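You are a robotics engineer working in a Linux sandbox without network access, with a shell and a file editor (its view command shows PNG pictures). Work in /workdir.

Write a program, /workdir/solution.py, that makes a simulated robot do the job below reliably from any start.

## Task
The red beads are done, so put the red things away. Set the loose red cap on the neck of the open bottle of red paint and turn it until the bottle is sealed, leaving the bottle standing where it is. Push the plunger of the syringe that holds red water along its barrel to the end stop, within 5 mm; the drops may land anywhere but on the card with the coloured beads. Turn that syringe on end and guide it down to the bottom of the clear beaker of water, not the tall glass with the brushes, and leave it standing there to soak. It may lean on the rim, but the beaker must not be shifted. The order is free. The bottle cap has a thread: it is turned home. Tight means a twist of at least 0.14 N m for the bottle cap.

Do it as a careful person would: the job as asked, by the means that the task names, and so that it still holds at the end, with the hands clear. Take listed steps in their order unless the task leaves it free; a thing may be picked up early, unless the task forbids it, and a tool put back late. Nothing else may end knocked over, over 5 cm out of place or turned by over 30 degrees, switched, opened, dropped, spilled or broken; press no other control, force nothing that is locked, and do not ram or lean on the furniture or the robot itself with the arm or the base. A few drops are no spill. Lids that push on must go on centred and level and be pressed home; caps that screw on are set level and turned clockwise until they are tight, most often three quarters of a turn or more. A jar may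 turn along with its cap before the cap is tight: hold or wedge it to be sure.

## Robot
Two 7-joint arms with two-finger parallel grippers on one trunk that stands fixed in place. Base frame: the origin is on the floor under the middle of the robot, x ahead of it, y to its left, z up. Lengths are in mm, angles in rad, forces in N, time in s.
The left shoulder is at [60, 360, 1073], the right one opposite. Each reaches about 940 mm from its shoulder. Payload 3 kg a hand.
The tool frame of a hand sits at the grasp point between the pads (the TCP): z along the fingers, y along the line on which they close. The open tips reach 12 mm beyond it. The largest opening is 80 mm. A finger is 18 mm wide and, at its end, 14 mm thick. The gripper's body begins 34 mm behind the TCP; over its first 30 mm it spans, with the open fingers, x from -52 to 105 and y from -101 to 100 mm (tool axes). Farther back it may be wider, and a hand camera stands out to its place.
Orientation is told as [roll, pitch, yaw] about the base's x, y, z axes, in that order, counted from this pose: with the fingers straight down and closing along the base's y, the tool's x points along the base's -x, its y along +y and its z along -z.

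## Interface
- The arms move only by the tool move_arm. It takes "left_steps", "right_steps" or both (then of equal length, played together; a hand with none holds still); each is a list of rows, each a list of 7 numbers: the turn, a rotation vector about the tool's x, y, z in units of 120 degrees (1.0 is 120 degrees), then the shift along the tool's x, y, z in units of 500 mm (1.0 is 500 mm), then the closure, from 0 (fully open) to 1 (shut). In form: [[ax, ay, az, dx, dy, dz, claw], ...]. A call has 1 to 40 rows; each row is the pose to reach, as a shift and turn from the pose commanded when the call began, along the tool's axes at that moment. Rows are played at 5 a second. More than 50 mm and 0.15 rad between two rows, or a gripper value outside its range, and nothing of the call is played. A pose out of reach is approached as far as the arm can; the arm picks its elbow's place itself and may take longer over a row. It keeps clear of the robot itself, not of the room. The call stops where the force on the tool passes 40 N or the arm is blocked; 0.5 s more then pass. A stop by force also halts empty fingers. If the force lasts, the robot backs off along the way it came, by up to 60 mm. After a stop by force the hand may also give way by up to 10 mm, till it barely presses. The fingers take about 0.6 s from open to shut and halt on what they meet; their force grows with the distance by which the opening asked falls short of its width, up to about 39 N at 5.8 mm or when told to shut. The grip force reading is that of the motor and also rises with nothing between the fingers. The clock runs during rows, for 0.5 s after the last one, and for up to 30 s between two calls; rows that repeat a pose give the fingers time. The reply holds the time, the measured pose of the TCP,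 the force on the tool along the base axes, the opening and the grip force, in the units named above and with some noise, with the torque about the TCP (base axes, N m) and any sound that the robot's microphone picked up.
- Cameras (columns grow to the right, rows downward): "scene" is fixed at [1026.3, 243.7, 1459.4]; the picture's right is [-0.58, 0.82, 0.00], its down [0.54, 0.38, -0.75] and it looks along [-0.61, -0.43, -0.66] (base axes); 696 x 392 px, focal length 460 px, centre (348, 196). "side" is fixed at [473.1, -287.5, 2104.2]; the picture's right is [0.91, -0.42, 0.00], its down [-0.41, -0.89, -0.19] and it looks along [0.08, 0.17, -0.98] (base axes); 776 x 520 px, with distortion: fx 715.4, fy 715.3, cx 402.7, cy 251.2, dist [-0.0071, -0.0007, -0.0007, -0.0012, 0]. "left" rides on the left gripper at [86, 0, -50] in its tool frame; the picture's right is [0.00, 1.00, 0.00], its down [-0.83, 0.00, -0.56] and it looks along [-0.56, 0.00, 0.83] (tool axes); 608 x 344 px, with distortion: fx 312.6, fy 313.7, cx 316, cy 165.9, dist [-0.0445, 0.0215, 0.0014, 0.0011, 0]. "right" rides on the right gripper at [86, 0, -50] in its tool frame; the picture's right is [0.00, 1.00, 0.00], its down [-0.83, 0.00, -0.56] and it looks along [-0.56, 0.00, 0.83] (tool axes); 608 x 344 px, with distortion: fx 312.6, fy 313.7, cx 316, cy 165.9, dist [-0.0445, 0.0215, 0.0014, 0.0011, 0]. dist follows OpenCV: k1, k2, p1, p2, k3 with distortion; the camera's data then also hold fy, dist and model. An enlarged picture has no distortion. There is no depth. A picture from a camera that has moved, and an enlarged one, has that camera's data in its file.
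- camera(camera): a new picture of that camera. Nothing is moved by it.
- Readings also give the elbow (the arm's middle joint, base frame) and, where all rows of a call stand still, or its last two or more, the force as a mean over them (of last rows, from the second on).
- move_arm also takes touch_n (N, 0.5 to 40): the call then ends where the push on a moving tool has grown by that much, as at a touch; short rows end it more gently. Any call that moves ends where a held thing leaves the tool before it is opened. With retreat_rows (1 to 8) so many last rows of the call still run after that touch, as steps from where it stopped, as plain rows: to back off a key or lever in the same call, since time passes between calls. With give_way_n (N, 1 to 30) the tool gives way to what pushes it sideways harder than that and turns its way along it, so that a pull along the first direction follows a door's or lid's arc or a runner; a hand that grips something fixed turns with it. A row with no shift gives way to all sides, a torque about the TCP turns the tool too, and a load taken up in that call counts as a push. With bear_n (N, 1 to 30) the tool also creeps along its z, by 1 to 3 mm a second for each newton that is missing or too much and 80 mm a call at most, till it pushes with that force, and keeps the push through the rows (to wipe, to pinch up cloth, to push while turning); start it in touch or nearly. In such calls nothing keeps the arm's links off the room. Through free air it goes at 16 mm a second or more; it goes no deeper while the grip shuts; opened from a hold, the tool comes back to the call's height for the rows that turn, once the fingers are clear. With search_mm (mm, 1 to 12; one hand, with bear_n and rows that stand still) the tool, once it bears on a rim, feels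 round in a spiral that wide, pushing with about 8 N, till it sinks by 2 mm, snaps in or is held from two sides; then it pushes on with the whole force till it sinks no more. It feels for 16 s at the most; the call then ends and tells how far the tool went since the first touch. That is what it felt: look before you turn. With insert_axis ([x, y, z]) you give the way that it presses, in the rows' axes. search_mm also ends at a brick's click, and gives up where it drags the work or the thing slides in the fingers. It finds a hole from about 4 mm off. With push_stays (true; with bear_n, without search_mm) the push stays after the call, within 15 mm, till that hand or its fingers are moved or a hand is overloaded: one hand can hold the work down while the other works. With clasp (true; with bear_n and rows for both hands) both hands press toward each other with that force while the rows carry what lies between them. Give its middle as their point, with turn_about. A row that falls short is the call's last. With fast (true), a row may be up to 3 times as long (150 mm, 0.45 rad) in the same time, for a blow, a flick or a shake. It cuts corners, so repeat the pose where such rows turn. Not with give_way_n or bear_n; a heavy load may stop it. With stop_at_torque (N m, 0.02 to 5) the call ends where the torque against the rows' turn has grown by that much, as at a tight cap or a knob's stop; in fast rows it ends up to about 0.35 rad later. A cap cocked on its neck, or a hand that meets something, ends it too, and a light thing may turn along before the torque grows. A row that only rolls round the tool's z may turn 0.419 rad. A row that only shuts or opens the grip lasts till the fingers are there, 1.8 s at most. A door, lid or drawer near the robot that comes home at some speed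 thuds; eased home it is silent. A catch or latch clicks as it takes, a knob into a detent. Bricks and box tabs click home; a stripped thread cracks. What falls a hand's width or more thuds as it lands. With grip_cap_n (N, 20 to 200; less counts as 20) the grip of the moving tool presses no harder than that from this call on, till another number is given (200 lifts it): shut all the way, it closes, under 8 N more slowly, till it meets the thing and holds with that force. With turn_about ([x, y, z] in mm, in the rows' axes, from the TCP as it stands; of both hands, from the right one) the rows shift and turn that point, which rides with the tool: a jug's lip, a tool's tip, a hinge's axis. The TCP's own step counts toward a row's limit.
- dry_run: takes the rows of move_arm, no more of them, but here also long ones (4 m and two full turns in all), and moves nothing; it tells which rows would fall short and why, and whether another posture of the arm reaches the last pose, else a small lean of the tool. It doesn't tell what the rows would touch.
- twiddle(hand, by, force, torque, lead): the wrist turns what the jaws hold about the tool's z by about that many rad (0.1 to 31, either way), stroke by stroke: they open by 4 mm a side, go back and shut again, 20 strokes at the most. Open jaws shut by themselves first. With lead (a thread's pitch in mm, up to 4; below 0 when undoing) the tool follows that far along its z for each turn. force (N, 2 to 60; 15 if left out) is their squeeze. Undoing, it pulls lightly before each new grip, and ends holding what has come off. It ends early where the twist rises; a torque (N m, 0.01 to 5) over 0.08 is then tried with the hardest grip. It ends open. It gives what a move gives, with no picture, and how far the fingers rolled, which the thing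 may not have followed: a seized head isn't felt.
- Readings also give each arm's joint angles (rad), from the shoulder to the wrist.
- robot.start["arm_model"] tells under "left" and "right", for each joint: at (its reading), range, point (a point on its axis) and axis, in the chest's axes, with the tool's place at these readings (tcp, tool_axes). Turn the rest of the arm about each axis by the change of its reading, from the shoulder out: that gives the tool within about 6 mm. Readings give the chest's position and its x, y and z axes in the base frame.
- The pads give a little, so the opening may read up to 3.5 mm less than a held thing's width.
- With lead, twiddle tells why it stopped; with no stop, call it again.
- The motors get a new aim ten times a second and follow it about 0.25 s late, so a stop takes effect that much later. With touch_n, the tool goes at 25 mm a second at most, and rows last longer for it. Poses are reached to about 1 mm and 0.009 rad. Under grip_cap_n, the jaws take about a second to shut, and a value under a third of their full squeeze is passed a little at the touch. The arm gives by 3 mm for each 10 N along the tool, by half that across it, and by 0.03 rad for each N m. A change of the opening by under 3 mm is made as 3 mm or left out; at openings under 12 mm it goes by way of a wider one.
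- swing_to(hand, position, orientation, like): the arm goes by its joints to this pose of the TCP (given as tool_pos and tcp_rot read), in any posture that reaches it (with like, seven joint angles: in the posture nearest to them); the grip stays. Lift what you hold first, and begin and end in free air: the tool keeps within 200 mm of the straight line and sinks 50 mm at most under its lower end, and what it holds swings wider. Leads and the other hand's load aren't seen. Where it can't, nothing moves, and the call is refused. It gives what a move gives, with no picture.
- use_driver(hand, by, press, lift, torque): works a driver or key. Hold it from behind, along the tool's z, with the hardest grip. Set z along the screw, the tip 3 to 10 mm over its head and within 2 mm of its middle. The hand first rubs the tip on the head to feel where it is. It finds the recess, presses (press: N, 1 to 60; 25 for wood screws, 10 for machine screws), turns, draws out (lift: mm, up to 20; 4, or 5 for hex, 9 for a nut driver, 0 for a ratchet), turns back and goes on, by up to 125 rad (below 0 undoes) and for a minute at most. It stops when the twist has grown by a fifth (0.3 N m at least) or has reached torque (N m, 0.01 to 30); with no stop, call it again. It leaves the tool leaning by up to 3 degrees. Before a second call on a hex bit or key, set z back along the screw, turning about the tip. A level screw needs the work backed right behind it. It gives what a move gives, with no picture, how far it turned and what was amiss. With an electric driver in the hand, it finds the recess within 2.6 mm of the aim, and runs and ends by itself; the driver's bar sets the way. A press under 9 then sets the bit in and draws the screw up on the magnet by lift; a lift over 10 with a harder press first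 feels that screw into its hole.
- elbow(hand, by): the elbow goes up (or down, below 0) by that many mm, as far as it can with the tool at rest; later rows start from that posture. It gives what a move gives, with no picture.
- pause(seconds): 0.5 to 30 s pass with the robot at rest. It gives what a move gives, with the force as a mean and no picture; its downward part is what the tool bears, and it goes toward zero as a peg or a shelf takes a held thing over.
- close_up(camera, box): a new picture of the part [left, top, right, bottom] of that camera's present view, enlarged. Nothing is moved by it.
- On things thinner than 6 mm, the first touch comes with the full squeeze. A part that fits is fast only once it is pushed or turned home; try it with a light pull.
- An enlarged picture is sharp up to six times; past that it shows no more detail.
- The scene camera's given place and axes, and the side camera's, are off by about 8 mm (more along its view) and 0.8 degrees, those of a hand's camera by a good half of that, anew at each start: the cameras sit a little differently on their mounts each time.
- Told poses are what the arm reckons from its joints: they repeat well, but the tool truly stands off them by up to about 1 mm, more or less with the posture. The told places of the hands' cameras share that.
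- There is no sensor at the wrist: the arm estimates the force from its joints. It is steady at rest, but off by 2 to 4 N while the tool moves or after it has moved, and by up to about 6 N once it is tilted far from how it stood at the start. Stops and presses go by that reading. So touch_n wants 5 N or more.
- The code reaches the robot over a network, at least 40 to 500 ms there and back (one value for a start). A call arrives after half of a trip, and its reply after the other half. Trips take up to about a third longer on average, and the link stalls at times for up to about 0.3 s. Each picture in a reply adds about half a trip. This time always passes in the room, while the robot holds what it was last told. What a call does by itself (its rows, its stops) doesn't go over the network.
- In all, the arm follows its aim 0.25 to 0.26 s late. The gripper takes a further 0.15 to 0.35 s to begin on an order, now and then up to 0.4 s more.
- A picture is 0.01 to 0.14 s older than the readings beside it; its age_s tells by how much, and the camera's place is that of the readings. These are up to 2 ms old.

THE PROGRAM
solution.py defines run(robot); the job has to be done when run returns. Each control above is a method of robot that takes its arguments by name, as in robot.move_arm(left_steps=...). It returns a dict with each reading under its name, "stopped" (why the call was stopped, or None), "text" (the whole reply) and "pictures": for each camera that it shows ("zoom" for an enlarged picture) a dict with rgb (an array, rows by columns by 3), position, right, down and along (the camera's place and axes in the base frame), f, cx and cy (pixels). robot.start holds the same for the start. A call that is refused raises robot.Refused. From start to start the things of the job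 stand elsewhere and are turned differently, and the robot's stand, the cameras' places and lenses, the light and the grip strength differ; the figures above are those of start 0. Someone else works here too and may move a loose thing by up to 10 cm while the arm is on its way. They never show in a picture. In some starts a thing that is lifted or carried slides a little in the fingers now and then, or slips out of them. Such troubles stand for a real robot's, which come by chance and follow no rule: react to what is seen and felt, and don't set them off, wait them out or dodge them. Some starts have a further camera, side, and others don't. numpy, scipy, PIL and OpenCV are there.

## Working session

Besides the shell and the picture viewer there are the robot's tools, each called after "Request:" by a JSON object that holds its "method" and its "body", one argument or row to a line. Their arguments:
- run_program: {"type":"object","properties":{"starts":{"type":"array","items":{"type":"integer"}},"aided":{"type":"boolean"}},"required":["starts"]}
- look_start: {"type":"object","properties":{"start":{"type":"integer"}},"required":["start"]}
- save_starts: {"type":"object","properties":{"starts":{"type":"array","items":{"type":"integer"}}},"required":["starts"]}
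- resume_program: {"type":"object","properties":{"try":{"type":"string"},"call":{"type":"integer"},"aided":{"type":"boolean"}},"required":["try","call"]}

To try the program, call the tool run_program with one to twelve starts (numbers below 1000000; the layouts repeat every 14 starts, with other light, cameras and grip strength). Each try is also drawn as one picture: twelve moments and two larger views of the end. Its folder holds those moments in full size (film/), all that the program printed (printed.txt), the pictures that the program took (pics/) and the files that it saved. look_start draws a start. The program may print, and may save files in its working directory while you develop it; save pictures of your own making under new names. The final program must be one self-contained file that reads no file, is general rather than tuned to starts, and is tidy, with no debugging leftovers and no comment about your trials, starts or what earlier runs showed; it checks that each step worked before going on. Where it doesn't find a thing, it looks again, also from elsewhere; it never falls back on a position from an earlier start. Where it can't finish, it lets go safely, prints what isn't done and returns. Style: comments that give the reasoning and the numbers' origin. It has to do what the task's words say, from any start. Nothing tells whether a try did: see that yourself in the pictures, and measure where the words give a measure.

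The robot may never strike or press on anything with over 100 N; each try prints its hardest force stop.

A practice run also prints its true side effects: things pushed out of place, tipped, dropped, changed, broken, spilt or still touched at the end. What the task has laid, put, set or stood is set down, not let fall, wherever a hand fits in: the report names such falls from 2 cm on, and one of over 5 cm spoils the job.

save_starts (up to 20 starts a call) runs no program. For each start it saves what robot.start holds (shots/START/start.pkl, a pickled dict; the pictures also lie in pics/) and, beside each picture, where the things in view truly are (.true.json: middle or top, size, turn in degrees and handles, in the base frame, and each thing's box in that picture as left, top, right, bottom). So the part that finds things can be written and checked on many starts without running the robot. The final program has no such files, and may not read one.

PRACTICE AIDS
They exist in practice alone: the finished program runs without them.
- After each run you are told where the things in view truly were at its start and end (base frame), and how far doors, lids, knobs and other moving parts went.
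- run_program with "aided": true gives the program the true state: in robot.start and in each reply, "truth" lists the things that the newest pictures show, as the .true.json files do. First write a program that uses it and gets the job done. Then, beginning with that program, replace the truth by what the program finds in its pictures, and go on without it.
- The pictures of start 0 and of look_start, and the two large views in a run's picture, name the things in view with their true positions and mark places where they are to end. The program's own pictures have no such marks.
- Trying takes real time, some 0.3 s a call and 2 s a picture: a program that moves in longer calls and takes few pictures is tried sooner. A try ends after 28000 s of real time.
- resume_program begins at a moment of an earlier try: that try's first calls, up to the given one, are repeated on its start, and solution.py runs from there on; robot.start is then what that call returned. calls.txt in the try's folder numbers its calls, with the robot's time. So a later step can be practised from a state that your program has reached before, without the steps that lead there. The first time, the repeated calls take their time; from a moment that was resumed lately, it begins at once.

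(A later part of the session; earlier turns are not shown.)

```bash
cd /workdir && cat src/e_job.py
```

```text
# ------------------------------------------------------------------ the job

class Grip(NamedTuple):
    """A way to pick a thing off the table, told in the thing's own frame."""
    back: float         # how far behind the syringe's hub the fingers close
    yaw: float          # the hand's yaw against the thing's heading
    lean: float         # about the closing line; above 0 the camera's side goes down
    fit: bool           # whether the thing can be worked with in this grip


class Job:
    # Where the things can be: what the arms reach of the table, and 10 cm more.
    AREA_MIDDLE, AREA_HALF = (700, 0), (270, 600)
    # Poses (x, y from the hand's lane, z, yaw, tilt) that cover this area. The turned and
    # the tilted ones let the calibration tell the mount's errors apart.
    SURVEY = ((480, 0, 1100, 0, 0), (620, -60, 1050, 1.1, 0), (620, 0, 1060, 0, 0),
              (620, 60, 1050, -1.1, 0), (650, 0, 1020, 0, 0.4))
    SCORES = {"cap": cap_score, "bottle": bottle_score, "beaker": beaker_score}
    COLUMNS = {"bottle": (BOTTLE_RADIUS, BOTTLE_HEIGHT + 7), "beaker": (BEAKER_RADIUS + 4, BEAKER_HEIGHT)}
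    # Height of the gripped point over the table, its depth beyond the TCP, the jaws' opening
    # and the width that they read on it (the pads give by about a millimetre).
    PICKS = {"cap": (CAP_HEIGHT / 2, CAP_HEIGHT / 2, 46, 26.7), "syringe": (AXIS_HEIGHT, 8.0, 28, 9.1)}

    def __init__(self, robot):
        self.hands = [Hand(robot, side) for side in ("left", "right")]
        self.table = 760.0      # an ordinary table; a first guess that need only be right to 3 cm
        self.calibrated = False
        self.overview = []
        self.places = {}        # the foot of each thing; of the syringe, the place under its hub
        self.needle = 0.0       # the way that the lying syringe points
        self.grip = None

    # ---- moving about

    def travel(self, hand, goal):
        """Go up, across above the bottle and the beaker, and down to the goal."""
        hanging = THUMB_REST if hand.holds == "flange" else 25
        height = self.table + BOTTLE_HEIGHT + 25 + hanging
        if hand.pose.place[2] < height - 5:
            hand.go(hand.within_reach(hand.pose.at_height(height)), step=35)
        hand.go(hand.within_reach(goal.at_height(max(height, goal.place[2]))))
        if goal.place[2] < height:
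            hand.go(goal, step=35)

    def park(self, hand):
        self.travel(hand, Pose(vec(450, 420 * hand.sign, 1130), 0.0))

    def foot(self, name):
        return vec(*self.places[name], self.table)

    def columns(self):
        return [(self.foot(name), *size) for name, size in self.COLUMNS.items() if name in self.places]

    def set_table(self, z, hands):
        """Take `z` as the table's height. Seen from above, an error of that height is the
        same as one of the camera's along the tool, so the mounts go with it."""
        for hand in hands:
            hand.mount = hand.mount + (self.table - z) * vec(0, -0.56, 0.83, 0, 0, 0)
        self.table = z

    # ---- looking

    def survey(self, shift=0):
        """Look the whole table over with both hands; the first time, calibrate as well."""
        self.overview = []
        for hand in self.hands:
            views = []
            for x, y, z, yaw, tilt in self.SURVEY:
                self.travel(hand, Pose(vec(x + shift, y + 240 * hand.sign, z), yaw, vec(0, tilt, 0)))
                views.append(hand.look())
            self.park(hand)
            self.overview += views
            if not self.calibrated:
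                result = calibrate(views, self.table)
                if result is None:
                    raise Trouble(f"the {hand.side} camera's views of the felt do not agree")
                hand.mount, level = result
                self.set_table(level, self.hands[:self.hands.index(hand)])
        self.calibrated = True
        # Many views together make a weaker match trustworthy, and a close look follows anyway.
        self.note(self.overview, ("bottle", "beaker", "cap", "syringe"), 0.38)

    def note(self, views, names, least=0.72):
        """Bring the places of those things up to date that the views show; tell which."""
        seen = []
        for name in names:
            if name == "syringe":
                place, needle, score = find_syringe(views, self.table)
            else:
                middle = vec(*self.AREA_MIDDLE, self.table)
                place, _ = best_place(views, self.SCORES[name], middle, self.AREA_HALF, 2.5)
                place, score = best_place(views, self.SCORES[name], place, 3, 0.5)
                if name == "cap" and len(views) == 1:
                    # Unlike the paint in the bottle, the cap has a sharp outline of its size.
                    place, edge = best_place(views, cap_edge, place, 3, 0.15)
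                    score *= edge > 0.17
            if score >= least:
                seen.append(name)
                self.places[name] = place[:2]
                if name == "syringe":
                    self.needle = needle
        return seen

    def middle(self, name):
        return self.foot(name) - (name == "syringe") * 45 * heading(self.needle)

    def find(self, hand, name):
        """See a thing, and what stands round it, from high up; from other sides if need be."""
        for shift in (None, 0, -50):
            if shift is not None:
                self.survey(shift)
            for swing in (0, 0.9, -0.9) if name in self.places else ():
                yaw = hand.bearing(self.middle(name)) + swing
                self.travel(hand, Pose(self.middle(name) - 80 * heading(yaw) + 270 * UP, yaw))
                if name in self.note([hand.look()], {name, *self.COLUMNS}):
                    return
        raise Lost(f"the {name} is not to be seen")

    def free_spot(self, near, hands, without):
        """A place on bare felt, away from the other things and easy to reach."""
        step = 4
        grid = level_grid(vec(*self.AREA_MIDDLE, self.table), self.AREA_HALF, step)
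        felt = bare_felt(self.overview, grid).astype(np.uint8)
        room = step * cv2.distanceTransform(felt, cv2.DIST_L2, 5)

        def away(place):
            return np.linalg.norm((grid - place)[..., :2], axis=-1)

        for name, size in (("cap", 20), ("syringe", 80), ("bottle", 85), ("beaker", 100)):
            if name != without and name in self.places:
                room = np.minimum(room, away(self.middle(name)) - size)
        merit = np.minimum(room, 95) - 0.08 * away(near)
        for hand in hands:
            merit -= 3 * (away(hand.shoulder) - 740).clip(0)
        return grid[np.unravel_index(merit.argmax(), merit.shape)]

    # ---- picking up and putting down

    def grip_pose(self, hand, name, grip, foot=None, needle=None):
        """The hand's pose for a grip; None where the wrist cannot turn that way."""
        foot = self.foot(name) if foot is None else foot
        needle = (self.needle if needle is None else needle) if name == "syringe" else 0.0
        height, depth = self.PICKS[name][:2]
        aim = foot - grip.back * heading(needle) + height * UP
        low, high = hand.yaws(aim)
        yaw = low + (needle + grip.yaw - low) % math.tau
        if yaw > high:
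            return None
        pose = Pose(aim, yaw, -grip.lean * heading(yaw + math.pi / 2))
        return pose.shifted(-depth * pose.axes[:, 2])

    def room_for(self, hand, name, grip):
        pose = self.grip_pose(hand, name, grip)
        if pose is None or hand.spare_reach(pose) < 0:
            return -math.inf
        return hand_clearance(pose, self.PICKS[name][2], self.table, self.columns())

    def choose_grip(self, hand, name):
        """The grip to work with if the hand has room for it; else one to move the thing by."""
        if name == "cap":
            grips = [Grip(0, yaw, lean, lean == 0) for lean in (0, 0.17, 0.3)
                     for yaw in np.arange(0, math.tau, 0.1)]
        else:
            # To work with: by the barrel's back half, with the camera over the needle.
            grips = [Grip(station - HUB, yaw, lean, (yaw, lean) == (math.pi, 0) and 70 <= station)
                     for station in (86, 78, 70, 62, 54) for yaw in (math.pi, 0)
                     for lean in (0, 0.17, 0.3, -0.3, -0.55)]

        def merit(grip):
            room = self.room_for(hand, name, grip)
            if room < 4:
                return -math.inf
            swing = abs(math.remainder(grip.yaw - hand.pose.yaw, math.tau)) * (name == "cap")
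            return min(room, 22) + 30 * (grip.fit and room > 8) + grip.back / 20 - 8 * abs(grip.lean) - swing

        grip = max(grips, key=merit)
        if merit(grip) == -math.inf:
            raise Trouble(f"the {hand.side} hand has no room to grip the {name}")
        return grip

    def pick(self, hand, name):
        """Pick a thing up. False if it no longer lay where the grip was planned."""
        self.find(hand, name)
        self.grip = grip = self.choose_grip(hand, name)
        opening, width = self.PICKS[name][2:]
        hand.open(opening)
        planned = self.grip_pose(hand, name, grip)
        for rise in (145, 45):
            # The camera looks back under the hand, so from high up the hand stands off a little.
            stand_off = 0.25 * (rise - 45) * planned.axes[:, 0] * vec(1, 1, 0)
            above = self.grip_pose(hand, name, grip).shifted(rise * UP + stand_off)
            if rise > BOTTLE_HEIGHT:
                self.travel(hand, above)
            else:
                hand.go(hand.pose._replace(place=vec(*above.place[:2], hand.pose.place[2])))
                hand.go(above, step=30)
            if (name not in self.note([hand.look()], {name, *self.COLUMNS})
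                    or self.room_for(hand, name, grip) < 3
                    or apart(self.grip_pose(hand, name, grip).place, planned.place) > 12):
                return False
        pose = self.grip_pose(hand, name, grip)
        hand.settle(pose.shifted(12 * UP))
        # The fingertips feel for the table on both sides of the thing.
        lowest = TIP * math.cos(grip.lean) + 9 * abs(math.sin(grip.lean)) + 1
        if not hand.touch(-22 * UP) or abs(hand.pose.place[2] - lowest - self.table) > 5.5:
            raise Trouble(f"the fingers did not meet the table beside the {name}")
        if grip.lean == 0:
            self.set_table(hand.pose.place[2] - lowest, self.hands)
        hand.settle(pose.at_height(hand.pose.place[2] + (3 if name == "cap" else 0.6)))
        hand.grasp(name, width, 2.5)
        return True

    def put_down(self, hand):
        """Set what the hand has picked up on a free spot, lying as it is best picked again."""
        name = hand.holds
        spot = self.free_spot(self.middle(name), [hand], name)
        needle = hand.sign * math.pi / 2
        foot = spot + (name == "syringe") * 45 * heading(needle)
        grip = self.grip._replace(yaw=hand.bearing(spot)) if name == "cap" else self.grip
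        self.travel(hand, self.grip_pose(hand, name, grip, foot, needle).shifted(25 * UP))
        self.places[name], self.needle = foot[:2], needle
        hand.touch(-40 * UP)
        hand.open(self.PICKS[name][2])
        hand.go(hand.pose.shifted(40 * UP), step=20)

    def take(self, hand, name):
        """Get a thing into the grip to work with, first moving it into the open if need be."""
        for _ in range(6):
            if self.pick(hand, name):
                if self.grip.fit:
                    return
                self.put_down(hand)
        raise Trouble(f"the {name} could not be taken")

    # ---- the cap

    def close_bottle(self):
        for name in ("cap", "bottle"):
            self.require(name)
        hand = min(self.hands, key=lambda h: max(apart(h.shoulder, self.places[n]) for n in ("cap", "bottle")))
        self.take(hand, "cap")
        self.seat_cap(hand)
        self.tighten(hand)
        self.park(hand)

    def require(self, name):
        for shift in (-50, 30):
            if name not in self.places:
                self.survey(shift)
        if name not in self.places:
            raise Lost(f"the {name} is not to be seen")

    def sight_neck(self, hand, yaw):
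        """The bottle's place as seen from just above its neck, with the cap in the hand."""
        for _ in range(4):
            above = Pose(self.foot("bottle") + (BOTTLE_HEIGHT + CAP_HEIGHT + 18) * UP, yaw)
            if apart(hand.pose.place, above.place) < 20:
                hand.go(above)
            else:
                self.travel(hand, above)
            view = hand.look()
            if not self.note([view], ["bottle"], 0.6):
                self.find(hand, "bottle")
            elif apart(self.places["bottle"], hand.pose.place) < 8:
                neck, edge = best_place([view], collar_edge, self.foot("bottle"), 4, 0.1)
                if edge > 0.2:
                    return neck
        raise Trouble("the bottle's collar could not be made out")

    def seat_cap(self, hand):
        """Set the cap level on the neck, with the wrist wound back for the turn."""
        for _ in range(4):
            # Seen from two opposite sides, what is left of the camera's errors cancels.
            yaw = hand.yaws(self.foot("bottle"))[1]
            first, second = self.sight_neck(hand, yaw - math.pi), self.sight_neck(hand, yaw)
            if apart(first, second) > 4:
                continue
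            self.places["bottle"] = (first + second)[:2] / 2
            seated = Pose(self.foot("bottle") + SEATED * UP, yaw)
            hand.settle(seated.shifted(14 * UP), 0.3)
            hand.touch(-18 * UP, 6)
            if hand.pose.place[2] > seated.place[2] + 2:
                hand.play([hand.pose] * 5, bear_n=10)
            if abs(hand.pose.place[2] - seated.place[2]) < 2.5:
                return
            hand.go(seated.shifted(28 * UP), step=10)
        raise Trouble("the cap did not go over the neck")

    def tighten(self, hand):
        """Turn the cap home while pressing the bottle on the felt, till the bottle turns too."""
        rest = hand.force
        label = label_strip(hand.look(), self.foot("bottle"))
        following = 0
        for _ in range(90):
            felt = hand.force - rest
            shift = vec(0.1 * felt[0], 0.1 * felt[1], np.clip(0.3 * (felt[2] - PRESS), -3, 3))
            roll = 0.14 * (felt[2] > PRESS - 5)
            goal = Pose(hand.pose.place + shift, hand.pose.yaw - roll)
            hand.go(goal)
            if roll:
                before, label = label, label_strip(hand.look(), self.foot("bottle"))
                turned = label_turn(before, label)
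                following = following + 1 if turned is not None and turned > 0.6 * roll else 0
                if following == 2:
                    break
        loaded = hand.torque[2]
        hand.go(hand.pose.shifted(0.3 * (hand.force - rest)[2] * UP))
        hand.open(46)
        print("twist", hand.torque[2] - loaded)
        hand.go(hand.within_reach(hand.pose.shifted(30 * UP)), step=15)

    # ---- the syringe

    def soak_syringe(self):
        for name in ("syringe", "beaker"):
            self.require(name)
        holder, taker = min((self.hands, self.hands[::-1]), key=lambda pair: max(
            apart(pair[0].shoulder, self.middle("syringe")), apart(pair[1].shoulder, self.places["beaker"])))
        self.take(holder, "syringe")
        self.empty_syringe(holder, taker)
        self.park(holder)
        self.stand_in_beaker(taker)
        self.park(taker)

    def empty_syringe(self, holder, taker):
        spot = self.free_spot(vec(620, 0, 0), self.hands, "syringe")
        side = holder.sign
        self.travel(holder, Pose(spot + 190 * UP, -side * math.pi / 2, vec(-side * math.pi / 4, 0, 0)))
        holder.look(in_hand=True)
        ahead, _, deep = holder.pose.axes.T
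        hub = holder.pose.place + self.grip.back * ahead + 8 * deep

        def at(station):
            return Pose(hub + (HUB - station) * ahead, 0.0, vec(side * math.pi / 4, 0, 0))

        taker.shut()
        self.travel(taker, at(THUMB_REST + PLUNGER_TRAVEL + TIP + 60))
        taker.settle(at(THUMB_REST + PLUNGER_TRAVEL + TIP + 6), 0.8)
        taker.look(in_hand=True)
        touched = taker.touch(at(THUMB_REST + TIP - 7).place - taker.pose.place, 12)
        print("push", touched, (hub - taker.pose.place) @ ahead + HUB - TIP)
        holder.look(in_hand=True)
        taker.go(at(THUMB_REST + TIP + 15))
        taker.open(32)
        taker.go(at(117), step=8)
        taker.settle(at(117))
        taker.grasp("flange", 12.0, 2.0)
        holder.open(32)
        holder.go(holder.pose.shifted(30 * ahead - 70 * deep), step=25)

    def stand_in_beaker(self, hand):
        self.find(hand, "beaker")
        for _ in range(4):
            above = Pose(self.foot("beaker") + (117 + BEAKER_HEIGHT + 15) * UP, hand.pose.yaw)
            self.travel(hand, above)
            if not self.note([hand.look()], ["beaker"], 0.6):
                self.find(hand, "beaker")
            elif apart(self.places["beaker"], hand.pose.place) < 10:
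                break
        bottom = Pose(self.foot("beaker") + (117 + BEAKER_FLOOR) * UP, hand.pose.yaw)
        hand.go(bottom.shifted(15 * UP), step=15)
        touched = hand.touch(-25 * UP)
        print("bottom", touched, hand.pose.place[2] - bottom.place[2])
        hand.open(24)
        hand.open(70)
        hand.go(hand.pose.shifted(60 * UP), step=15)
        hand.look()


class Lost(Trouble):
    """A thing is nowhere to be seen."""


SEATED = 116.7
PRESS = 33


def run(robot):
    job = Job(robot)
    job.survey()
    for step in (job.close_bottle, job.soak_syringe):
        for _ in range(3):
            try:
                step()
                break
            except Trouble as trouble:
                print(trouble)
```

```bash
cd /workdir && cat dev/wrap.py tools/lg tools/m.py tools/mont.py; tools/lg runs/011_start0 | cut -c1-220 | head -230
```

```text
# ---- development only: log every call
import sys as _sys, traceback as _tb, pickle as _pk
_run = run
_NAMES = {'bottle cap': 'cap', 'bottle of red watercolour': 'bot', 'blue-hub syringe': 'syr', 'blue-hub syringe plunger': 'plu', 'lab beaker': 'bea'}
class _Spy:
    def __init__(s, r):
        s.r = r; s.start = r.start; s.Refused = r.Refused; s.f = open('log.txt', 'w'); s.n = 0; s.T = {}; s.last = r.start; s.shots = []
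    def where(s):
        return '>'.join(f.name for f in _tb.extract_stack() if f.name not in ('run', '<module>', 'call', 'where', 'play', '<genexpr>', 'go', '<lambda>') and f.filename == _tb.extract_stack()[-1].filename)
    def __getattr__(s, name):
        def call(**kw):
            L = getattr(s.r, name)(**kw); s.n += 1
            h = kw.get('camera') or ('left' if 'left_steps' in kw else 'right')
            tr = ''
            for t in L.get('truth') or []:
                k = _NAMES.get(t['name'])
                if k:
                    v = (t['now'],) if k == 'plu' else (*[int(x) for x in t['centre']], int(t['yaw']), t['tilt'])
                    if s.T.get(k) != v: s.T[k] = v; tr += f' {k}{v}'.replace(', ', ',')
            if name == 'camera':
                line = f'cam {h}'
                s.shots.append(dict(n=s.n, h=h, where=s.where(), pic=L['pictures'][h], T=dict(s.T), pos=s.last.get(h + '_tool_pos'), rot=s.last.get(h + '_tcp_rot'),
                                    mount=[x.mount for x in _JOB[0].hands if x.side == h][0], table=_JOB[0].table))
            elif name in ('move_arm', 'pause'):
                s.last = L
                o = {k: v for k, v in kw.items() if not k.endswith('steps')}
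                ex = ' | '.join(l for l in L['text'].split('\n') if not l.startswith(('left_', 'right_', 'chest', 'time', 'left joints', 'right joints', 'truth')))
                line = f"{h[0]} {L[h+'_tool_pos']} {L[h+'_tcp_rot']} F{L[h+'_force']} Tz{L[h+'_wrist_torque'][2]} w{L[h+'_grip_width']} {o or ''} {L['stopped'] or ''} {ex[:200] if 'as was asked' not in ex else ''}".replace(', ', ',')
            else: line = name + ' ' + str(L.get('text'))[:200]
            s.f.write(f"{s.n} t{L.get('time')} {s.where()} {line}{tr}\n"); s.f.flush()
            return L
        return call
_JOB = []
_init = Job.__init__
def _init2(self, robot): _JOB.append(self); _init(self, robot)
Job.__init__ = _init2
_print = print
def run(robot):
    global print
    spy = _Spy(robot)
    def print(*a): _print(*a); spy.f.write('## ' + ' '.join(map(str, a)) + '\n')
    try: _run(spy)
    finally:
        _pk.dump(spy.shots, open('shots.pkl', 'wb')); spy.f.close()
#!/bin/sh
sed -E 's/close_bottle>|soak_syringe>//; s/ t([0-9.]+|None) / /; s/stopped in row ([0-9]+).*got/TOUCH\1/; s/ +/ /g' "$1/log.txt"
import sys, numpy as np
from PIL import Image
sys.path.insert(0,'/workdir/tools')
from mont import mont
out=sys.argv[1]; cols=int(sys.argv[2])
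mont([np.array(Image.open(f).convert('RGB')) for f in sys.argv[3:]],cols,out)
import pickle, sys, numpy as np
from PIL import Image, ImageDraw
def mont(ims, cols, out, w=None):
    W=max(i.shape[1] for i in ims); H=max(i.shape[0] for i in ims)
    rows=(len(ims)+cols-1)//cols
    M=np.zeros((rows*H,cols*W,3),np.uint8)
    for k,i in enumerate(ims):
        r,c=divmod(k,cols); M[r*H:r*H+i.shape[0],c*W:c*W+i.shape[1]]=i
    im=Image.fromarray(M)
    if w: im=im.resize((w,int(w*M.shape[0]/M.shape[1])),Image.LANCZOS)
    im.save(out)
if __name__=='__main__':
    for cam in ['scene','side','left','right']:
        for a,b in [(0,6),(6,14)]:
            ims=[pickle.load(open(f'shots/{s}/start.pkl','rb'))['pictures'][cam]['rgb'] for s in range(a,b)]
            mont(ims,3,f'view/m_{cam}_{a}.png')
1 survey>travel l [479.5,239.1,1099.9] [0.0,0.0,0.0] F[-1.3,2.1,-0.4] Tz0.11 w80.0 bot(626,-417,815,133,0) plu(30.6,) syr(750,-106,765,0,91) bea(688,85,807,160,0) cap(670,-200,768,-90,0)
2 survey>look cam left
3 survey>travel l [619.8,181.2,1050.0] [0.0,-0.004,1.099] F[-0.9,3.4,-2.2] Tz-0.12 w80.0 
4 survey>look cam left
5 survey>travel l [620.8,240.1,1059.8] [-0.004,0.005,0.004] F[-0.3,2.7,-1.3] Tz0.06 w80.0 
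6 survey>look cam left
7 survey>travel l [620.1,299.1,1049.9] [0.001,-0.002,-1.108] F[1.0,2.6,-0.1] Tz0.14 w80.0 
8 survey>look cam left
9 survey>travel l [650.2,239.6,1020.4] [0.002,0.394,0.005] F[-0.9,2.6,-1.6] Tz0.14 w80.0 
10 survey>look cam left
11 survey>park>travel l [450.6,420.1,1129.8] [-0.002,0.005,-0.002] F[0.4,0.8,-1.0] Tz-0.01 w80.0 
12 survey>travel r [479.9,-239.9,1099.8] [-0.003,-0.002,0.0] F[-1.3,-0.8,0.2] Tz0.01 w80.0 
13 survey>look cam right
14 survey>travel r [619.8,-299.7,1049.7] [0.003,-0.005,1.105] F[-1.1,0.0,-0.3] Tz0.01 w80.0 
15 survey>look cam right
16 survey>travel r [620.4,-239.6,1059.9] [-0.002,0.005,-0.007] F[-0.5,-1.4,-1.0] Tz0.1 w80.0 
17 survey>look cam right
18 survey>travel r [620.2,-180.7,1050.0] [0.002,0.0,-1.099] F[-0.7,-1.0,-1.1] Tz0.09 w80.0 
19 survey>look cam right
20 survey>travel r [649.6,-239.5,1019.7] [0.002,0.4,0.005] F[0.2,-0.5,0.7] Tz-0.14 w80.0 
21 survey>look cam right
22 survey>park>travel r [449.1,-419.0,1129.8] [-0.002,-0.001,-0.002] F[0.5,0.1,-0.9] Tz-0.09 w80.0 
23 take>pick>find>travel r [592.9,-222.2,1031.0] [0.002,0.0,0.252] F[-1.8,-0.1,-1.7] Tz-0.16 w80.0 
24 take>pick>find>look cam right
25 take>pick>open r [592.9,-222.2,1031.0] [0.002,0.0,0.252] F[-0.3,0.7,-0.6] Tz-0.1 w46.0 
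26 take>pick>travel r [647.0,-208.1,921.6] [0.0,0.002,0.304] F[-1.7,-0.6,-0.3] Tz-0.17 w46.0 
27 take>pick>look cam right
28 take>pick r [670.2,-201.3,922.1] [0.0,0.002,0.302] F[-1.3,-1.0,-0.5] Tz0.0 w46.0 
29 take>pick r [670.1,-200.4,820.8] [0.0,0.0,0.304] F[-0.5,0.4,-0.1] Tz-0.13 w46.0 
30 take>pick>look cam right
31 take>pick>settle r [670.4,-200.4,788.5] [0.002,0.001,0.295] F[-1.1,-0.2,-0.1] Tz0.05 w46.0 
32 take>pick>touch r [670.9,-200.1,773.1] [0.0,0.001,0.295] F[-0.9,-0.2,0.4] Tz0.05 w46.0 {'touch_n': 5} TOUCH10 
33 take>pick>settle r [669.9,-201.1,776.3] [-0.005,0.0,0.3] F[-0.3,0.5,-1.0] Tz-0.09 w46.0 
34 take>pick>settle r [671.0,-199.9,775.7] [0.004,0.002,0.3] F[0.1,-1.1,-0.9] Tz0.03 w46.0 
35 take>pick>settle r [670.3,-200.5,776.3] [-0.002,-0.009,0.3] F[-0.5,-0.1,-1.8] Tz0.03 w46.0 
36 take>pick>grasp>shut r [670.1,-200.6,776.0] [-0.003,-0.003,0.3] F[-0.7,-0.2,-0.6] Tz-0.06 w26.7 cap(670,-201,768,-90,0)
37 seat_cap>sight_neck>travel r [669.5,-200.6,920.1] [-0.003,-0.002,0.3] F[-0.1,0.5,-1.9] Tz-0.04 w26.7 cap(670,-201,912,-90,0)
38 seat_cap>sight_neck>travel r [627.8,-415.4,919.6] [0.0,-0.002,0.258] F[-1.0,0.2,-0.5] Tz0.05 w26.7 cap(628,-415,912,-92,0)
39 seat_cap>sight_neck>travel r [626.5,-417.7,904.0] [0.0,-0.002,0.258] F[0.6,-0.3,-1.2] Tz-0.08 w26.7 cap(627,-418,896,-92,0)
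40 seat_cap>sight_neck>look cam right cap(627,-418,897,-92,0)
41 seat_cap>sight_neck r [626.9,-417.4,904.2] [0.002,0.0,2.99] F[-0.6,-1.0,-0.6] Tz-0.01 w26.7 cap(626,-417,897,64,0)
42 seat_cap>sight_neck r [625.3,-417.3,904.6] [-0.005,-0.002,-2.882] F[-1.0,0.3,-0.5] Tz-0.08 w26.7 cap(624,-418,897,88,0)
43 seat_cap>sight_neck>look cam right
44 seat_cap>settle r [626.7,-417.0,890.9] [0.004,0.002,-2.874] F[-0.7,-0.2,-0.6] Tz0.0 w26.7 cap(626,-417,883,88,0)
45 seat_cap>settle r [625.7,-417.7,890.7] [0.002,0.0,-2.883] F[-0.4,-0.1,-0.7] Tz-0.08 w26.7 cap(625,-418,883,88,0)
46 seat_cap>settle r [626.6,-417.2,890.6] [-0.005,-0.002,-2.883] F[-1.4,0.1,-1.4] Tz-0.08 w26.7 cap(626,-417,883,88,0)
47 seat_cap>settle r [626.5,-417.0,890.6] [0.004,0.002,-2.884] F[-1.7,0.0,-0.4] Tz-0.01 w26.7 
48 seat_cap>touch r [626.6,-416.9,876.5] [0.002,0.002,-2.884] F[-0.4,0.3,0.0] Tz0.01 w26.7 {'touch_n': 6} TOUCH9 bot(626,-417,815,134,0) cap(626,-417,869,88,0)
49 tighten>look cam right
50 tighten r [626.7,-417.2,876.5] [0.002,0.002,-2.884] F[-0.6,1.0,5.2] Tz0.01 w26.7 
51 tighten r [627.1,-417.2,876.4] [0.002,0.0,-2.884] F[-4.2,0.7,12.0] Tz0.0 w26.7 cap(626,-417,868,88,0)
52 tighten r [627.0,-417.2,876.4] [-0.002,0.0,-2.883] F[-4.5,0.0,18.2] Tz0.04 w26.7 
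53 tighten r [627.1,-417.0,876.1] [-0.002,0.002,-2.883] F[-6.0,0.1,24.5] Tz0.03 w26.7 
54 tighten r [627.0,-417.0,876.0] [0.002,0.004,-2.883] F[-4.8,-0.8,28.4] Tz0.01 w26.7 
55 tighten r [627.0,-417.1,875.9] [0.0,0.004,-3.026] F[-3.4,2.2,30.3] Tz0.14 w26.7 cap(626,-417,868,80,0)
56 tighten>look cam right
57 tighten r [627.0,-417.2,875.8] [0.002,0.004,3.121] F[-3.9,1.2,33.2] Tz0.05 w26.7 cap(626,-417,868,72,0)
58 tighten>look cam right
59 tighten r [627.1,-417.3,875.7] [0.002,0.002,2.976] F[-1.7,0.5,30.1] Tz0.03 w26.7 cap(626,-417,868,64,0)
60 tighten>look cam right
61 tighten r [627.1,-417.4,875.6] [0.0,0.0,2.842] F[-2.5,0.7,31.7] Tz0.04 w26.7 cap(626,-417,868,56,0)
62 tighten>look cam right
63 tighten r [627.1,-417.7,875.6] [-0.002,-0.002,2.704] F[-1.9,-0.5,33.1] Tz-0.05 w26.7 bot(626,-417,815,133,0) cap(626,-417,868,48,0)
64 tighten>look cam right
65 tighten r [627.0,-417.7,875.5] [0.0,0.0,2.557] F[-2.6,0.3,31.8] Tz0.16 w26.7 cap(626,-417,868,40,0)
66 tighten>look cam right
67 tighten r [627.0,-417.7,875.4] [0.004,0.0,2.421] F[-3.4,0.5,34.2] Tz0.04 w26.7 cap(626,-417,868,32,0)
68 tighten>look cam right
69 tighten r [626.9,-417.8,875.3] [-0.002,0.0,2.283] F[-1.7,-1.2,30.8] Tz-0.08 w26.7 cap(626,-417,868,24,0)
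70 tighten>look cam right
71 tighten r [626.9,-417.9,875.2] [0.0,0.0,2.142] F[0.2,0.1,32.6] Tz0.12 w26.7 cap(626,-417,868,16,0)
72 tighten>look cam right
73 tighten r [626.8,-417.9,875.1] [-0.002,0.0,2.004] F[-2.5,0.8,32.6] Tz-0.03 w26.7 cap(626,-417,867,8,0)
74 tighten>look cam right cap(626,-417,868,8,0)
75 tighten r [626.8,-417.8,874.9] [0.0,-0.002,1.855] F[1.7,-1.1,32.2] Tz-0.05 w26.7 cap(626,-417,867,0,0)
76 tighten>look cam right cap(626,-417,867,-1,0)
77 tighten r [626.7,-417.7,874.9] [0.0,0.002,1.716] F[-2.1,-1.3,33.2] Tz0.19 w26.7 cap(626,-417,867,-8,0)
78 tighten>look cam right
79 tighten r [626.7,-417.8,874.8] [0.002,-0.002,1.579] F[-2.4,0.6,33.0] Tz0.14 w26.7 cap(626,-417,867,-16,0)
80 tighten>look cam right
81 tighten r [626.5,-417.7,874.7] [-0.002,0.002,1.44] F[-0.4,0.9,33.1] Tz0.02 w26.7 cap(626,-417,867,-24,0)
82 tighten>look cam right
83 tighten r [626.5,-417.7,874.6] [0.0,0.002,1.3] F[-1.8,0.8,31.3] Tz0.05 w26.7 cap(626,-417,867,-32,0)
84 tighten>look cam right
85 tighten r [626.3,-417.7,874.5] [0.0,-0.005,1.161] F[0.0,0.5,33.0] Tz0.08 w26.7 cap(626,-417,867,-40,0)
86 tighten>look cam right
87 tighten r [626.3,-417.6,874.4] [-0.002,0.0,1.018] F[0.3,0.0,32.6] Tz0.04 w26.7 cap(626,-417,867,-48,0)
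88 tighten>look cam right
89 tighten r [626.2,-417.8,874.3] [-0.002,0.0,0.878] F[-0.5,0.2,32.3] Tz0.01 w26.7 cap(626,-417,867,-56,0)
90 tighten>look cam right
91 tighten r [626.2,-417.7,874.2] [-0.001,0.0,0.74] F[0.8,1.0,32.0] Tz0.06 w26.7 cap(626,-417,867,-64,0)
92 tighten>look cam right
93 tighten r [626.2,-417.6,874.1] [0.002,0.002,0.599] F[-3.4,-0.6,32.4] Tz0.13 w26.7 cap(626,-417,867,-72,0)
94 tighten>look cam right
95 tighten r [626.1,-417.6,874.0] [0.002,0.0,0.456] F[-0.6,0.0,33.4] Tz-0.03 w26.7 cap(626,-417,867,-81,0)
96 tighten>look cam right
97 tighten r [626.1,-417.4,873.9] [0.0,0.0,0.318] F[-0.6,-0.4,32.5] Tz0.17 w26.7 cap(626,-417,866,-89,0)
98 tighten>look cam right
99 tighten r [626.0,-417.4,873.8] [0.002,0.0,0.178] F[-1.3,1.0,31.6] Tz0.09 w26.7 cap(626,-417,866,-96,0)
100 tighten>look cam right
101 tighten r [625.9,-417.1,873.8] [-0.002,-0.002,0.037] F[-0.8,-0.4,31.9] Tz0.07 w26.7 cap(626,-417,866,-105,0)
102 tighten>look cam right
103 tighten r [625.9,-417.1,873.7] [-0.002,0.0,-0.098] F[-1.2,0.9,31.9] Tz0.14 w26.7 cap(626,-417,866,-112,0)
104 tighten>look cam right
105 tighten r [626.0,-417.0,873.6] [0.002,0.002,-0.237] F[-0.6,0.7,34.7] Tz0.05 w26.7 cap(626,-417,866,-120,0)
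106 tighten>look cam right
107 tighten r [626.0,-416.9,873.5] [-0.002,0.0,-0.377] F[-0.7,0.0,32.9] Tz0.12 w26.7 cap(626,-417,866,-128,0)
108 tighten>look cam right
109 tighten r [626.0,-416.8,873.4] [0.0,0.0,-0.524] F[0.1,0.0,33.3] Tz0.06 w26.7 cap(626,-417,866,-137,0)
110 tighten>look cam right
111 tighten r [626.1,-416.7,873.3] [-0.002,0.0,-0.663] F[-1.9,1.9,34.0] Tz0.21 w26.7 cap(626,-417,866,-145,0)
112 tighten>look cam right
113 tighten r [626.2,-416.7,873.1] [0.003,0.0,-0.803] F[2.3,1.0,31.9] Tz0.0 w26.7 bot(626,-417,815,132,0) cap(626,-417,866,-153,0)
114 tighten>look cam right
115 tighten r [626.3,-416.6,873.0] [-0.002,0.0,-0.939] F[-1.5,3.2,34.0] Tz0.1 w26.7 cap(626,-417,866,-160,0)
116 tighten>look cam right
117 tighten r [626.4,-416.6,872.9] [0.0,0.002,-1.08] F[-0.2,-1.0,31.6] Tz0.33 w26.7 cap(626,-417,866,-168,0)
118 tighten>look cam right
119 tighten r [626.3,-416.5,872.8] [0.0,0.0,-1.213] F[0.4,-0.7,31.2] Tz0.27 w26.7 bot(626,-417,815,130,0) cap(626,-417,866,-176,0)
120 tighten>look cam right
121 tighten r [626.8,-416.9,872.9] [0.0,0.0,-1.354] F[1.6,0.8,33.0] Tz0.15 w26.7 bot(627,-418,815,123,0) cap(627,-418,866,176,0)
122 tighten>look cam right bot(627,-418,815,122,0)
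123 tighten r [626.8,-416.8,872.9] [0.0,-0.001,-1.49] F[-1.0,0.2,35.1] Tz0.05 w26.7 bot(627,-418,815,115,0) cap(627,-418,866,168,0)
124 tighten>look cam right
125 tighten r [625.6,-417.3,872.9] [0.003,0.002,-1.499] F[3.9,2.0,13.1] Tz-0.01 w26.7 bot(626,-418,815,115,0) cap(625,-418,866,168,0)
126 tighten>open r [625.5,-417.8,872.8] [0.0,0.002,-1.501] F[-0.9,-0.6,-0.5] Tz-0.1 w45.6 bot(625,-418,815,115,0)
## twist -0.15000000000000002
127 tighten r [622.8,-416.6,895.5] [-0.016,-0.002,-1.501] F[-0.7,-0.1,-2.0] Tz0.07 w45.6 
128 park>travel r [622.4,-417.1,919.5] [-0.017,0.0,-1.501] F[0.5,1.1,-1.9] Tz0.05 w45.6 
129 park>travel r [449.8,-420.4,1129.9] [0.002,0.002,0.005] F[0.3,0.5,-2.0] Tz0.02 w45.6 
130 take>pick>find>travel r [679.6,-115.0,1031.2] [0.0,0.0,0.375] F[-0.2,1.0,-1.8] Tz0.03 w45.6 
131 take>pick>find>look cam right
132 take>pick>open r [679.5,-114.9,1031.3] [0.0,-0.003,0.374] F[-0.3,1.4,-1.9] Tz0.05 w27.6 
133 take>pick>travel r [751.1,-102.2,920.2] [0.002,0.003,1.545] F[-0.4,0.0,-0.1] Tz0.08 w27.6 
134 take>pick>travel r [751.2,-100.8,919.0] [0.002,0.004,1.541] F[-0.1,-0.1,0.2] Tz0.04 w27.6 
135 take>pick>look cam right
136 take>pick r [751.0,-77.0,917.9] [0.002,0.004,1.541] F[-0.7,0.0,-0.9] Tz0.15 w27.6 
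137 take>pick r [751.8,-75.9,820.0] [-0.002,-0.007,1.55] F[-1.3,-0.4,0.2] Tz0.03 w27.6 
138 take>pick>look cam right
139 take>pick>settle r [750.8,-74.9,784.8] [0.0,-0.003,1.567] F[-0.8,-0.2,-0.4] Tz0.05 w27.6 
140 take>pick>settle r [750.6,-74.7,785.8] [-0.005,0.002,1.578] F[-0.4,-0.1,-0.4] Tz0.18 w27.6 
141 take>pick>settle r [749.9,-75.8,785.5] [0.009,0.0,1.567] F[-0.3,0.7,-0.5] Tz-0.09 w27.6 
142 take>pick>settle r [750.8,-74.4,785.8] [-0.005,0.002,1.569] F[-0.1,-0.4,-0.1] Tz-0.04 w27.6 
143 take>pick>touch r [750.7,-75.2,773.1] [-0.004,0.002,1.567] F[-0.1,-0.2,1.6] Tz-0.03 w27.6 {'touch_n': 5} TOUCH9 
144 take>pick>settle r [750.2,-74.3,773.1] [0.0,-0.002,1.575] F[-0.4,0.3,0.5] Tz-0.01 w27.6 
145 take>pick>settle r [750.7,-75.2,774.3] [-0.002,-0.002,1.575] F[-0.7,0.2,-0.6] Tz-0.01 w27.6 
146 take>pick>settle r [750.6,-75.1,774.1] [0.007,0.004,1.565] F[-1.3,0.2,-0.2] Tz0.11 w27.6 
147 take>pick>settle r [751.0,-75.1,773.5] [-0.007,-0.005,1.574] F[0.1,-0.9,0.2] Tz0.02 w27.6 
148 take>pick>grasp>shut r [751.0,-75.1,773.5] [-0.007,-0.005,1.574] F[0.0,-0.8,0.2] Tz0.02 w9.1 syr(751,-106,765,0,91)
149 empty_syringe>travel r [750.8,-74.4,920.6] [-0.007,-0.005,1.574] F[-0.5,0.1,-1.0] Tz0.16 w9.1 syr(751,-105,912,0,91)
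150 empty_syringe>travel r [650.6,-83.5,950.2] [-0.007,-0.782,1.573] F[0.0,-1.4,-1.2] Tz0.2 w9.1 syr(650,-100,923,0,136)
151 empty_syringe>look cam right
152 empty_syringe>shut l [450.5,420.6,1130.0] [0.0,0.008,-0.002] F[-1.1,2.1,-0.1] Tz0.09 w0.0 syr(651,-100,923,0,136)
153 empty_syringe>travel l [650.5,38.4,1059.8] [-0.787,0.002,0.002] F[-0.6,2.5,-0.5] Tz0.12 w0.0 syr(650,-100,922,0,136)
154 empty_syringe>settle l [650.6,-0.4,1020.6] [-0.787,0.002,0.002] F[-0.3,0.8,0.7] Tz0.16 w0.0 syr(650,-101,922,0,136)
155 empty_syringe>look cam left
156 empty_syringe>touch l [651.4,-45.5,977.0] [-0.787,-0.002,0.003] F[-2.4,6.1,4.1] Tz0.29 w0.0 {'touch_n': 12} plu(-0.0,) syr(651,-103,921,0,135)
## push False 119.84585061601086
157 empty_syringe>look cam right
158 empty_syringe l [649.7,-34.2,986.9] [-0.785,0.0,-0.005] F[-1.6,0.1,-1.8] Tz0.2 w0.0 syr(650,-101,922,0,136)
159 empty_syringe>open l [649.8,-35.1,987.0] [-0.785,0.0,-0.005] F[-1.4,0.4,-2.2] Tz0.14 w32.0 syr(650,-101,923,0,136)
160 empty_syringe l [650.9,-55.7,966.5] [-0.785,0.0,0.001] F[-1.2,0.2,-0.3] Tz0.1 w32.0 
161 empty_syringe>settle l [650.0,-56.5,966.1] [-0.785,0.0,0.001] F[-1.3,0.2,-0.8] Tz0.15 w32.0 
162 empty_syringe>settle l [651.0,-55.5,966.1] [-0.785,0.0,0.001] F[-1.6,0.4,-1.0] Tz0.09 w32.0 
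163 empty_syringe>settle l [651.0,-55.6,966.1] [-0.785,0.0,0.001] F[-1.6,0.4,-1.0] Tz0.08 w32.0 
164 empty_syringe>settle l [650.1,-56.3,967.5] [-0.785,0.0,0.001] F[-1.6,0.4,-1.0] Tz0.02 w32.0 syr(650,-101,922,0,136)
165 empty_syringe>grasp>shut l [650.1,-56.3,967.4] [-0.786,0.0,-0.007] F[-1.3,-0.1,-0.9] Tz0.03 w11.7 syr(650,-101,923,0,135)
166 empty_syringe>open r [650.2,-83.6,950.0] [-0.005,-0.78,1.572] F[-1.0,-0.9,-0.8] Tz0.09 w32.0 
167 empty_syringe r [649.9,-155.2,978.3] [-0.007,-0.78,1.572] F[0.0,-0.4,-1.1] Tz0.01 w32.0 
168 park>travel r [451.8,-420.3,1131.3] [0.007,0.005,-0.002] F[-0.2,0.1,-0.7] Tz-0.04 w32.0 syr(650,-100,922,0,135)
169 stand_in_beaker>find>travel l [650.0,-56.4,1018.4] [-0.786,0.0,-0.007] F[0.0,0.6,-1.5] Tz0.14 w11.7 syr(650,-101,974,0,135)
170 stand_in_beaker>find>travel l [611.9,118.9,1030.3] [0.003,0.0,-0.406] F[-0.6,-0.1,-2.5] Tz0.17 w11.7 syr(612,119,967,-23,180)
171 stand_in_beaker>find>look cam left
172 stand_in_beaker>travel l [686.8,83.3,1019.1] [-0.002,0.0,-0.407] F[-0.6,0.7,-0.1] Tz0.06 w11.7 plu(0.1,) syr(687,83,956,-22,180)
173 stand_in_beaker>travel l [686.6,83.6,986.5] [-0.002,0.002,-0.407] F[0.1,1.2,-0.6] Tz0.1 w11.7 syr(687,84,923,-22,180)
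174 stand_in_beaker>look cam left
175 stand_in_beaker l [686.4,85.9,895.4] [-0.002,0.002,-0.407] F[0.2,1.9,-1.5] Tz0.24 w11.7 syr(687,86,832,-22,180)
176 stand_in_beaker>touch l [686.9,85.1,883.1] [-0.002,0.002,-0.407] F[-0.5,0.9,-2.5] Tz0.26 w11.7 {'touch_n': 5} TOUCH10 syr(687,85,820,-22,180)
## bottom True 2.0
177 stand_in_beaker>open l [686.9,85.1,883.1] [-0.002,0.002,-0.407] F[-0.6,0.9,-2.5] Tz0.27 w23.7 syr(688,87,820,-22,177)
178 stand_in_beaker>open l [686.8,85.1,883.1] [0.004,-0.002,-0.407] F[0.2,1.4,-2.6] Tz0.21 w69.7 syr(692,97,819,-22,167)
179 stand_in_beaker l [686.7,85.3,942.6] [0.004,-0.002,-0.407] F[0.6,2.5,-1.4] Tz0.02 w69.7 syr(692,101,818,-23,164)
180 stand_in_beaker>look cam left
181 park>travel l [450.7,419.9,1129.6] [0.0,0.0,-0.003] F[-1.1,1.5,-1.5] Tz-0.05 w69.7 
```

View /workdir/start0/pics/000_scene.png

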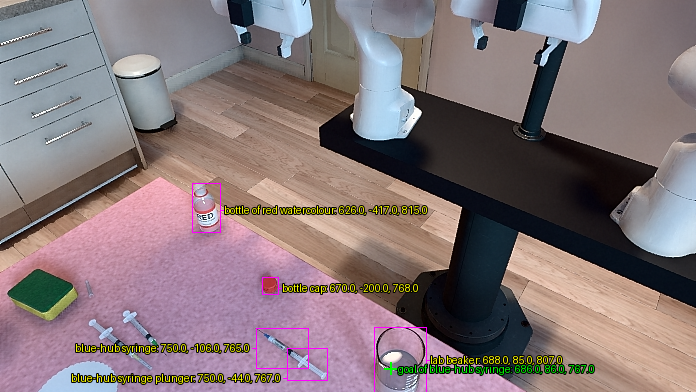

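```bash
cd /workdir && tools/lg runs/011_start10 | grep -v "look cam" | cut -c1-330 | sed -n '22,48p;68,92p'
```

```text
35 take>pick>touch r [571.4,-200.0,772.4] [0.002,0.002,0.299] F[1.5,0.3,1.1] Tz0.05 w46.1 {'touch_n': 5} TOUCH10 
36 take>pick>settle r [569.7,-200.0,775.4] [-0.005,-0.002,0.307] F[0.6,0.0,-0.4] Tz-0.08 w46.1 
37 take>pick>settle r [571.0,-199.2,775.7] [0.002,0.002,0.298] F[0.0,0.1,-1.0] Tz-0.07 w46.1 
38 take>pick>settle r [570.3,-200.1,775.5] [0.002,0.004,0.298] F[0.3,0.1,-1.2] Tz0.0 w46.1 
39 take>pick>settle r [570.8,-199.2,774.5] [-0.002,-0.01,0.298] F[0.4,-1.4,-0.3] Tz-0.01 w46.1 
40 take>pick>grasp>shut r [570.8,-199.2,774.5] [-0.002,-0.01,0.298] F[0.4,-1.3,-0.7] Tz-0.01 w26.9 
41 seat_cap>sight_neck>travel r [571.6,-199.5,920.2] [-0.002,-0.009,0.298] F[0.6,-0.4,-1.2] Tz0.03 w26.9 cap(570,-200,914,-90,0)
42 seat_cap>sight_neck>travel r [831.0,-149.9,918.2] [0.0,0.002,0.63] F[0.3,-0.4,0.1] Tz0.06 w26.9 cap(830,-151,912,-71,1)
43 seat_cap>sight_neck>travel r [835.5,-149.5,903.3] [0.002,0.0,0.62] F[0.5,0.2,0.0] Tz-0.03 w26.9 cap(835,-150,897,-72,1)
45 seat_cap>sight_neck r [837.4,-151.1,905.1] [0.0,0.003,-2.929] F[1.1,-0.9,-0.6] Tz0.07 w26.9 cap(838,-151,899,85,1)
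46 seat_cap>sight_neck r [837.5,-151.2,902.0] [0.003,-0.002,-2.522] F[1.2,-0.9,-1.1] Tz-0.07 w26.9 cap(838,-151,896,109,0)
48 seat_cap>settle r [836.6,-152.2,890.0] [-0.005,-0.005,-2.515] F[-0.5,0.0,-1.0] Tz-0.06 w26.9 cap(838,-152,883,109,0)
49 seat_cap>settle r [837.1,-150.9,889.8] [0.002,0.007,-2.515] F[-0.2,-0.9,-0.2] Tz-0.06 w26.9 cap(838,-150,883,109,1)
50 seat_cap>settle r [836.6,-152.4,889.9] [0.004,-0.002,-2.524] F[-0.5,-1.1,0.3] Tz-0.04 w26.9 cap(838,-152,884,108,0)
51 seat_cap>settle r [837.2,-150.4,890.7] [-0.005,-0.003,-2.515] F[0.3,1.0,0.4] Tz-0.1 w26.9 cap(838,-150,884,109,0)
52 seat_cap>touch r [837.4,-150.4,884.7] [-0.005,-0.003,-2.515] F[0.0,-0.4,1.1] Tz0.01 w26.9 {'touch_n': 6} TOUCH6 cap(838,-150,878,109,0)
53 seat_cap r [837.4,-150.5,884.6] [-0.001,0.0,-2.515] F[0.7,0.9,10.1] Tz0.0 w26.9 {'bear_n': 10} bot(837,-151,815,2,0)
54 seat_cap r [835.7,-151.4,896.1] [-0.005,-0.005,-2.515] F[1.0,-0.2,-0.1] Tz-0.04 w26.9 cap(836,-151,890,109,1)
55 seat_cap>sight_neck r [837.6,-151.2,902.4] [-0.002,-0.001,1.031] F[0.7,0.1,-1.3] Tz-0.06 w26.9 cap(837,-152,896,-48,0)
56 seat_cap>sight_neck r [836.2,-151.5,904.3] [-0.002,-0.002,0.62] F[1.5,-0.4,0.1] Tz-0.04 w26.9 cap(835,-152,898,-71,0)
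58 seat_cap>sight_neck r [837.6,-150.9,902.9] [-0.002,-0.002,-2.941] F[0.2,-1.4,-0.2] Tz-0.06 w26.9 cap(839,-151,896,85,0)
59 seat_cap>sight_neck r [838.5,-151.5,903.8] [0.002,0.0,-2.513] F[0.9,-0.8,-0.1] Tz-0.17 w26.9 cap(839,-151,897,109,0)
61 seat_cap>settle r [836.5,-150.8,891.3] [0.002,0.002,-2.515] F[0.9,-0.4,1.1] Tz-0.04 w26.9 cap(837,-150,885,109,0)
62 seat_cap>settle r [836.8,-151.0,889.7] [0.002,0.002,-2.524] F[0.5,-1.1,1.0] Tz-0.04 w26.9 cap(837,-150,883,109,0)
63 seat_cap>settle r [836.9,-150.8,889.6] [-0.007,0.0,-2.523] F[1.0,-1.3,-0.4] Tz-0.01 w26.9 cap(838,-150,883,109,0)
64 seat_cap>settle r [836.8,-150.8,890.5] [0.003,-0.007,-2.523] F[-0.2,-0.2,-0.6] Tz-0.01 w26.9 cap(837,-150,884,109,1)
65 seat_cap>touch r [837.3,-150.8,875.0] [0.003,-0.007,-2.523] F[-0.2,-0.4,0.7] Tz0.05 w26.6 {'touch_n': 6} TOUCH9 bot(838,-151,815,1,0) cap(838,-150,869,109,0)
97 tighten r [838.5,-149.7,872.5] [-0.002,0.002,2.082] F[2.0,0.0,32.7] Tz-0.04 w26.6 cap(839,-151,867,14,0)
99 tighten r [838.6,-149.7,872.4] [-0.001,0.0,1.941] F[4.9,2.3,31.0] Tz-0.02 w26.6 bot(839,-151,815,0,0) cap(839,-151,867,6,0)
101 tighten r [838.7,-149.7,872.3] [0.0,0.002,1.807] F[5.9,0.2,33.6] Tz-0.02 w26.6 cap(839,-151,867,-2,0)
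103 tighten r [838.7,-149.7,872.2] [0.0,0.0,1.66] F[5.3,2.4,33.6] Tz0.02 w26.6 cap(839,-151,867,-10,0)
105 tighten r [838.7,-149.7,872.1] [0.0,0.0,1.66] F[5.3,2.2,33.7] Tz0.02 w26.6 right hand out of reach,approached as far as the arm can: row 1 (row 1: the arm is stretched; short by 2.0 mm and 0.07 rad)
107 tighten r [838.8,-149.8,872.1] [0.0,0.0,1.522] F[4.3,1.3,33.2] Tz-0.02 w26.6 cap(839,-151,867,-18,0)
109 tighten r [838.5,-149.9,872.2] [0.0,0.0,1.384] F[6.8,1.2,33.0] Tz-0.09 w26.6 cap(838,-151,867,-26,0)
111 tighten r [838.6,-150.0,872.1] [0.0,0.0,1.245] F[5.7,1.7,33.1] Tz-0.08 w26.6 bot(838,-151,815,0,0) cap(838,-151,867,-34,0)
113 tighten r [838.6,-150.1,872.0] [0.0,0.0,1.106] F[6.2,1.3,32.3] Tz-0.02 w26.6 cap(838,-151,867,-42,0)
115 tighten r [838.6,-150.1,872.0] [0.0,0.0,1.106] F[6.4,1.2,32.5] Tz-0.02 w26.6 right hand out of reach,approached as far as the arm can: row 1 (row 1: the arm is stretched; short by 3.0 mm and 0.14 rad)
117 tighten r [838.6,-150.2,871.9] [0.0,0.0,0.967] F[5.3,0.9,33.5] Tz0.07 w26.6 cap(838,-151,867,-50,0)
119 tighten r [838.4,-150.3,871.9] [0.0,-0.002,0.824] F[5.4,1.1,33.7] Tz-0.01 w26.6 cap(838,-151,867,-58,0)
121 tighten r [838.6,-150.4,871.8] [0.0,0.0,0.684] F[6.6,0.4,32.5] Tz-0.01 w26.6 cap(838,-151,867,-66,0)
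123 tighten r [838.7,-150.4,871.7] [0.0,0.002,0.614] F[5.6,1.5,32.7] Tz-0.01 w26.6 right hand out of reach,approached as far as the arm can: row 1 (row 1: the arm is stretched; short by 3.0 mm and 0.07 rad) cap(838,-151,866,-70,0)
125 tighten r [838.8,-150.5,871.6] [0.0,0.0,0.475] F[5.4,0.5,35.0] Tz-0.05 w26.6 bot(838,-151,815,-1,0) cap(838,-151,866,-78,0)
127 tighten r [838.8,-150.6,871.5] [0.002,0.0,0.335] F[4.8,0.4,32.9] Tz-0.06 w26.6 cap(838,-151,866,-86,0)
129 tighten r [838.7,-150.8,871.4] [0.002,-0.002,0.192] F[5.5,0.7,33.6] Tz-0.12 w26.6 cap(838,-151,866,-94,0)
131 tighten r [838.6,-150.8,871.4] [-0.002,0.0,0.056] F[6.4,0.1,34.3] Tz-0.13 w26.6 cap(838,-151,866,-102,0)
133 tighten r [838.6,-150.9,871.3] [-0.002,0.002,-0.015] F[4.8,-1.4,33.8] Tz-0.12 w26.6 right hand out of reach,approached as far as the arm can: row 2 (row 2: the arm is stretched; short by 3.0 mm and 0.07 rad) cap(838,-151,866,-106,0)
135 tighten r [838.7,-151.0,871.0] [0.002,0.002,-0.161] F[4.5,1.0,34.3] Tz0.0 w26.6 cap(838,-151,866,-115,0)
137 tighten r [838.6,-151.0,870.9] [-0.004,0.0,-0.295] F[2.9,0.2,33.9] Tz-0.07 w26.6 cap(838,-151,866,-122,0)
139 tighten r [838.6,-151.2,870.8] [0.0,0.002,-0.44] F[-0.4,-3.2,35.0] Tz-0.07 w26.6 cap(838,-151,866,-131,0)
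141 tighten r [838.5,-151.2,870.7] [0.0,-0.002,-0.578] F[3.2,-2.5,32.2] Tz-0.02 w26.6 cap(838,-151,866,-139,0)
143 tighten r [838.5,-151.1,870.6] [-0.002,0.0,-0.711] F[-2.5,-1.9,33.5] Tz-0.02 w26.6 bot(838,-151,815,-2,0) cap(838,-151,866,-146,0)
145 tighten r [838.4,-150.5,870.8] [0.002,0.0,-0.853] F[1.0,0.1,33.5] Tz0.16 w26.6 bot(838,-150,815,-5,0) cap(838,-150,866,-154,0)
```

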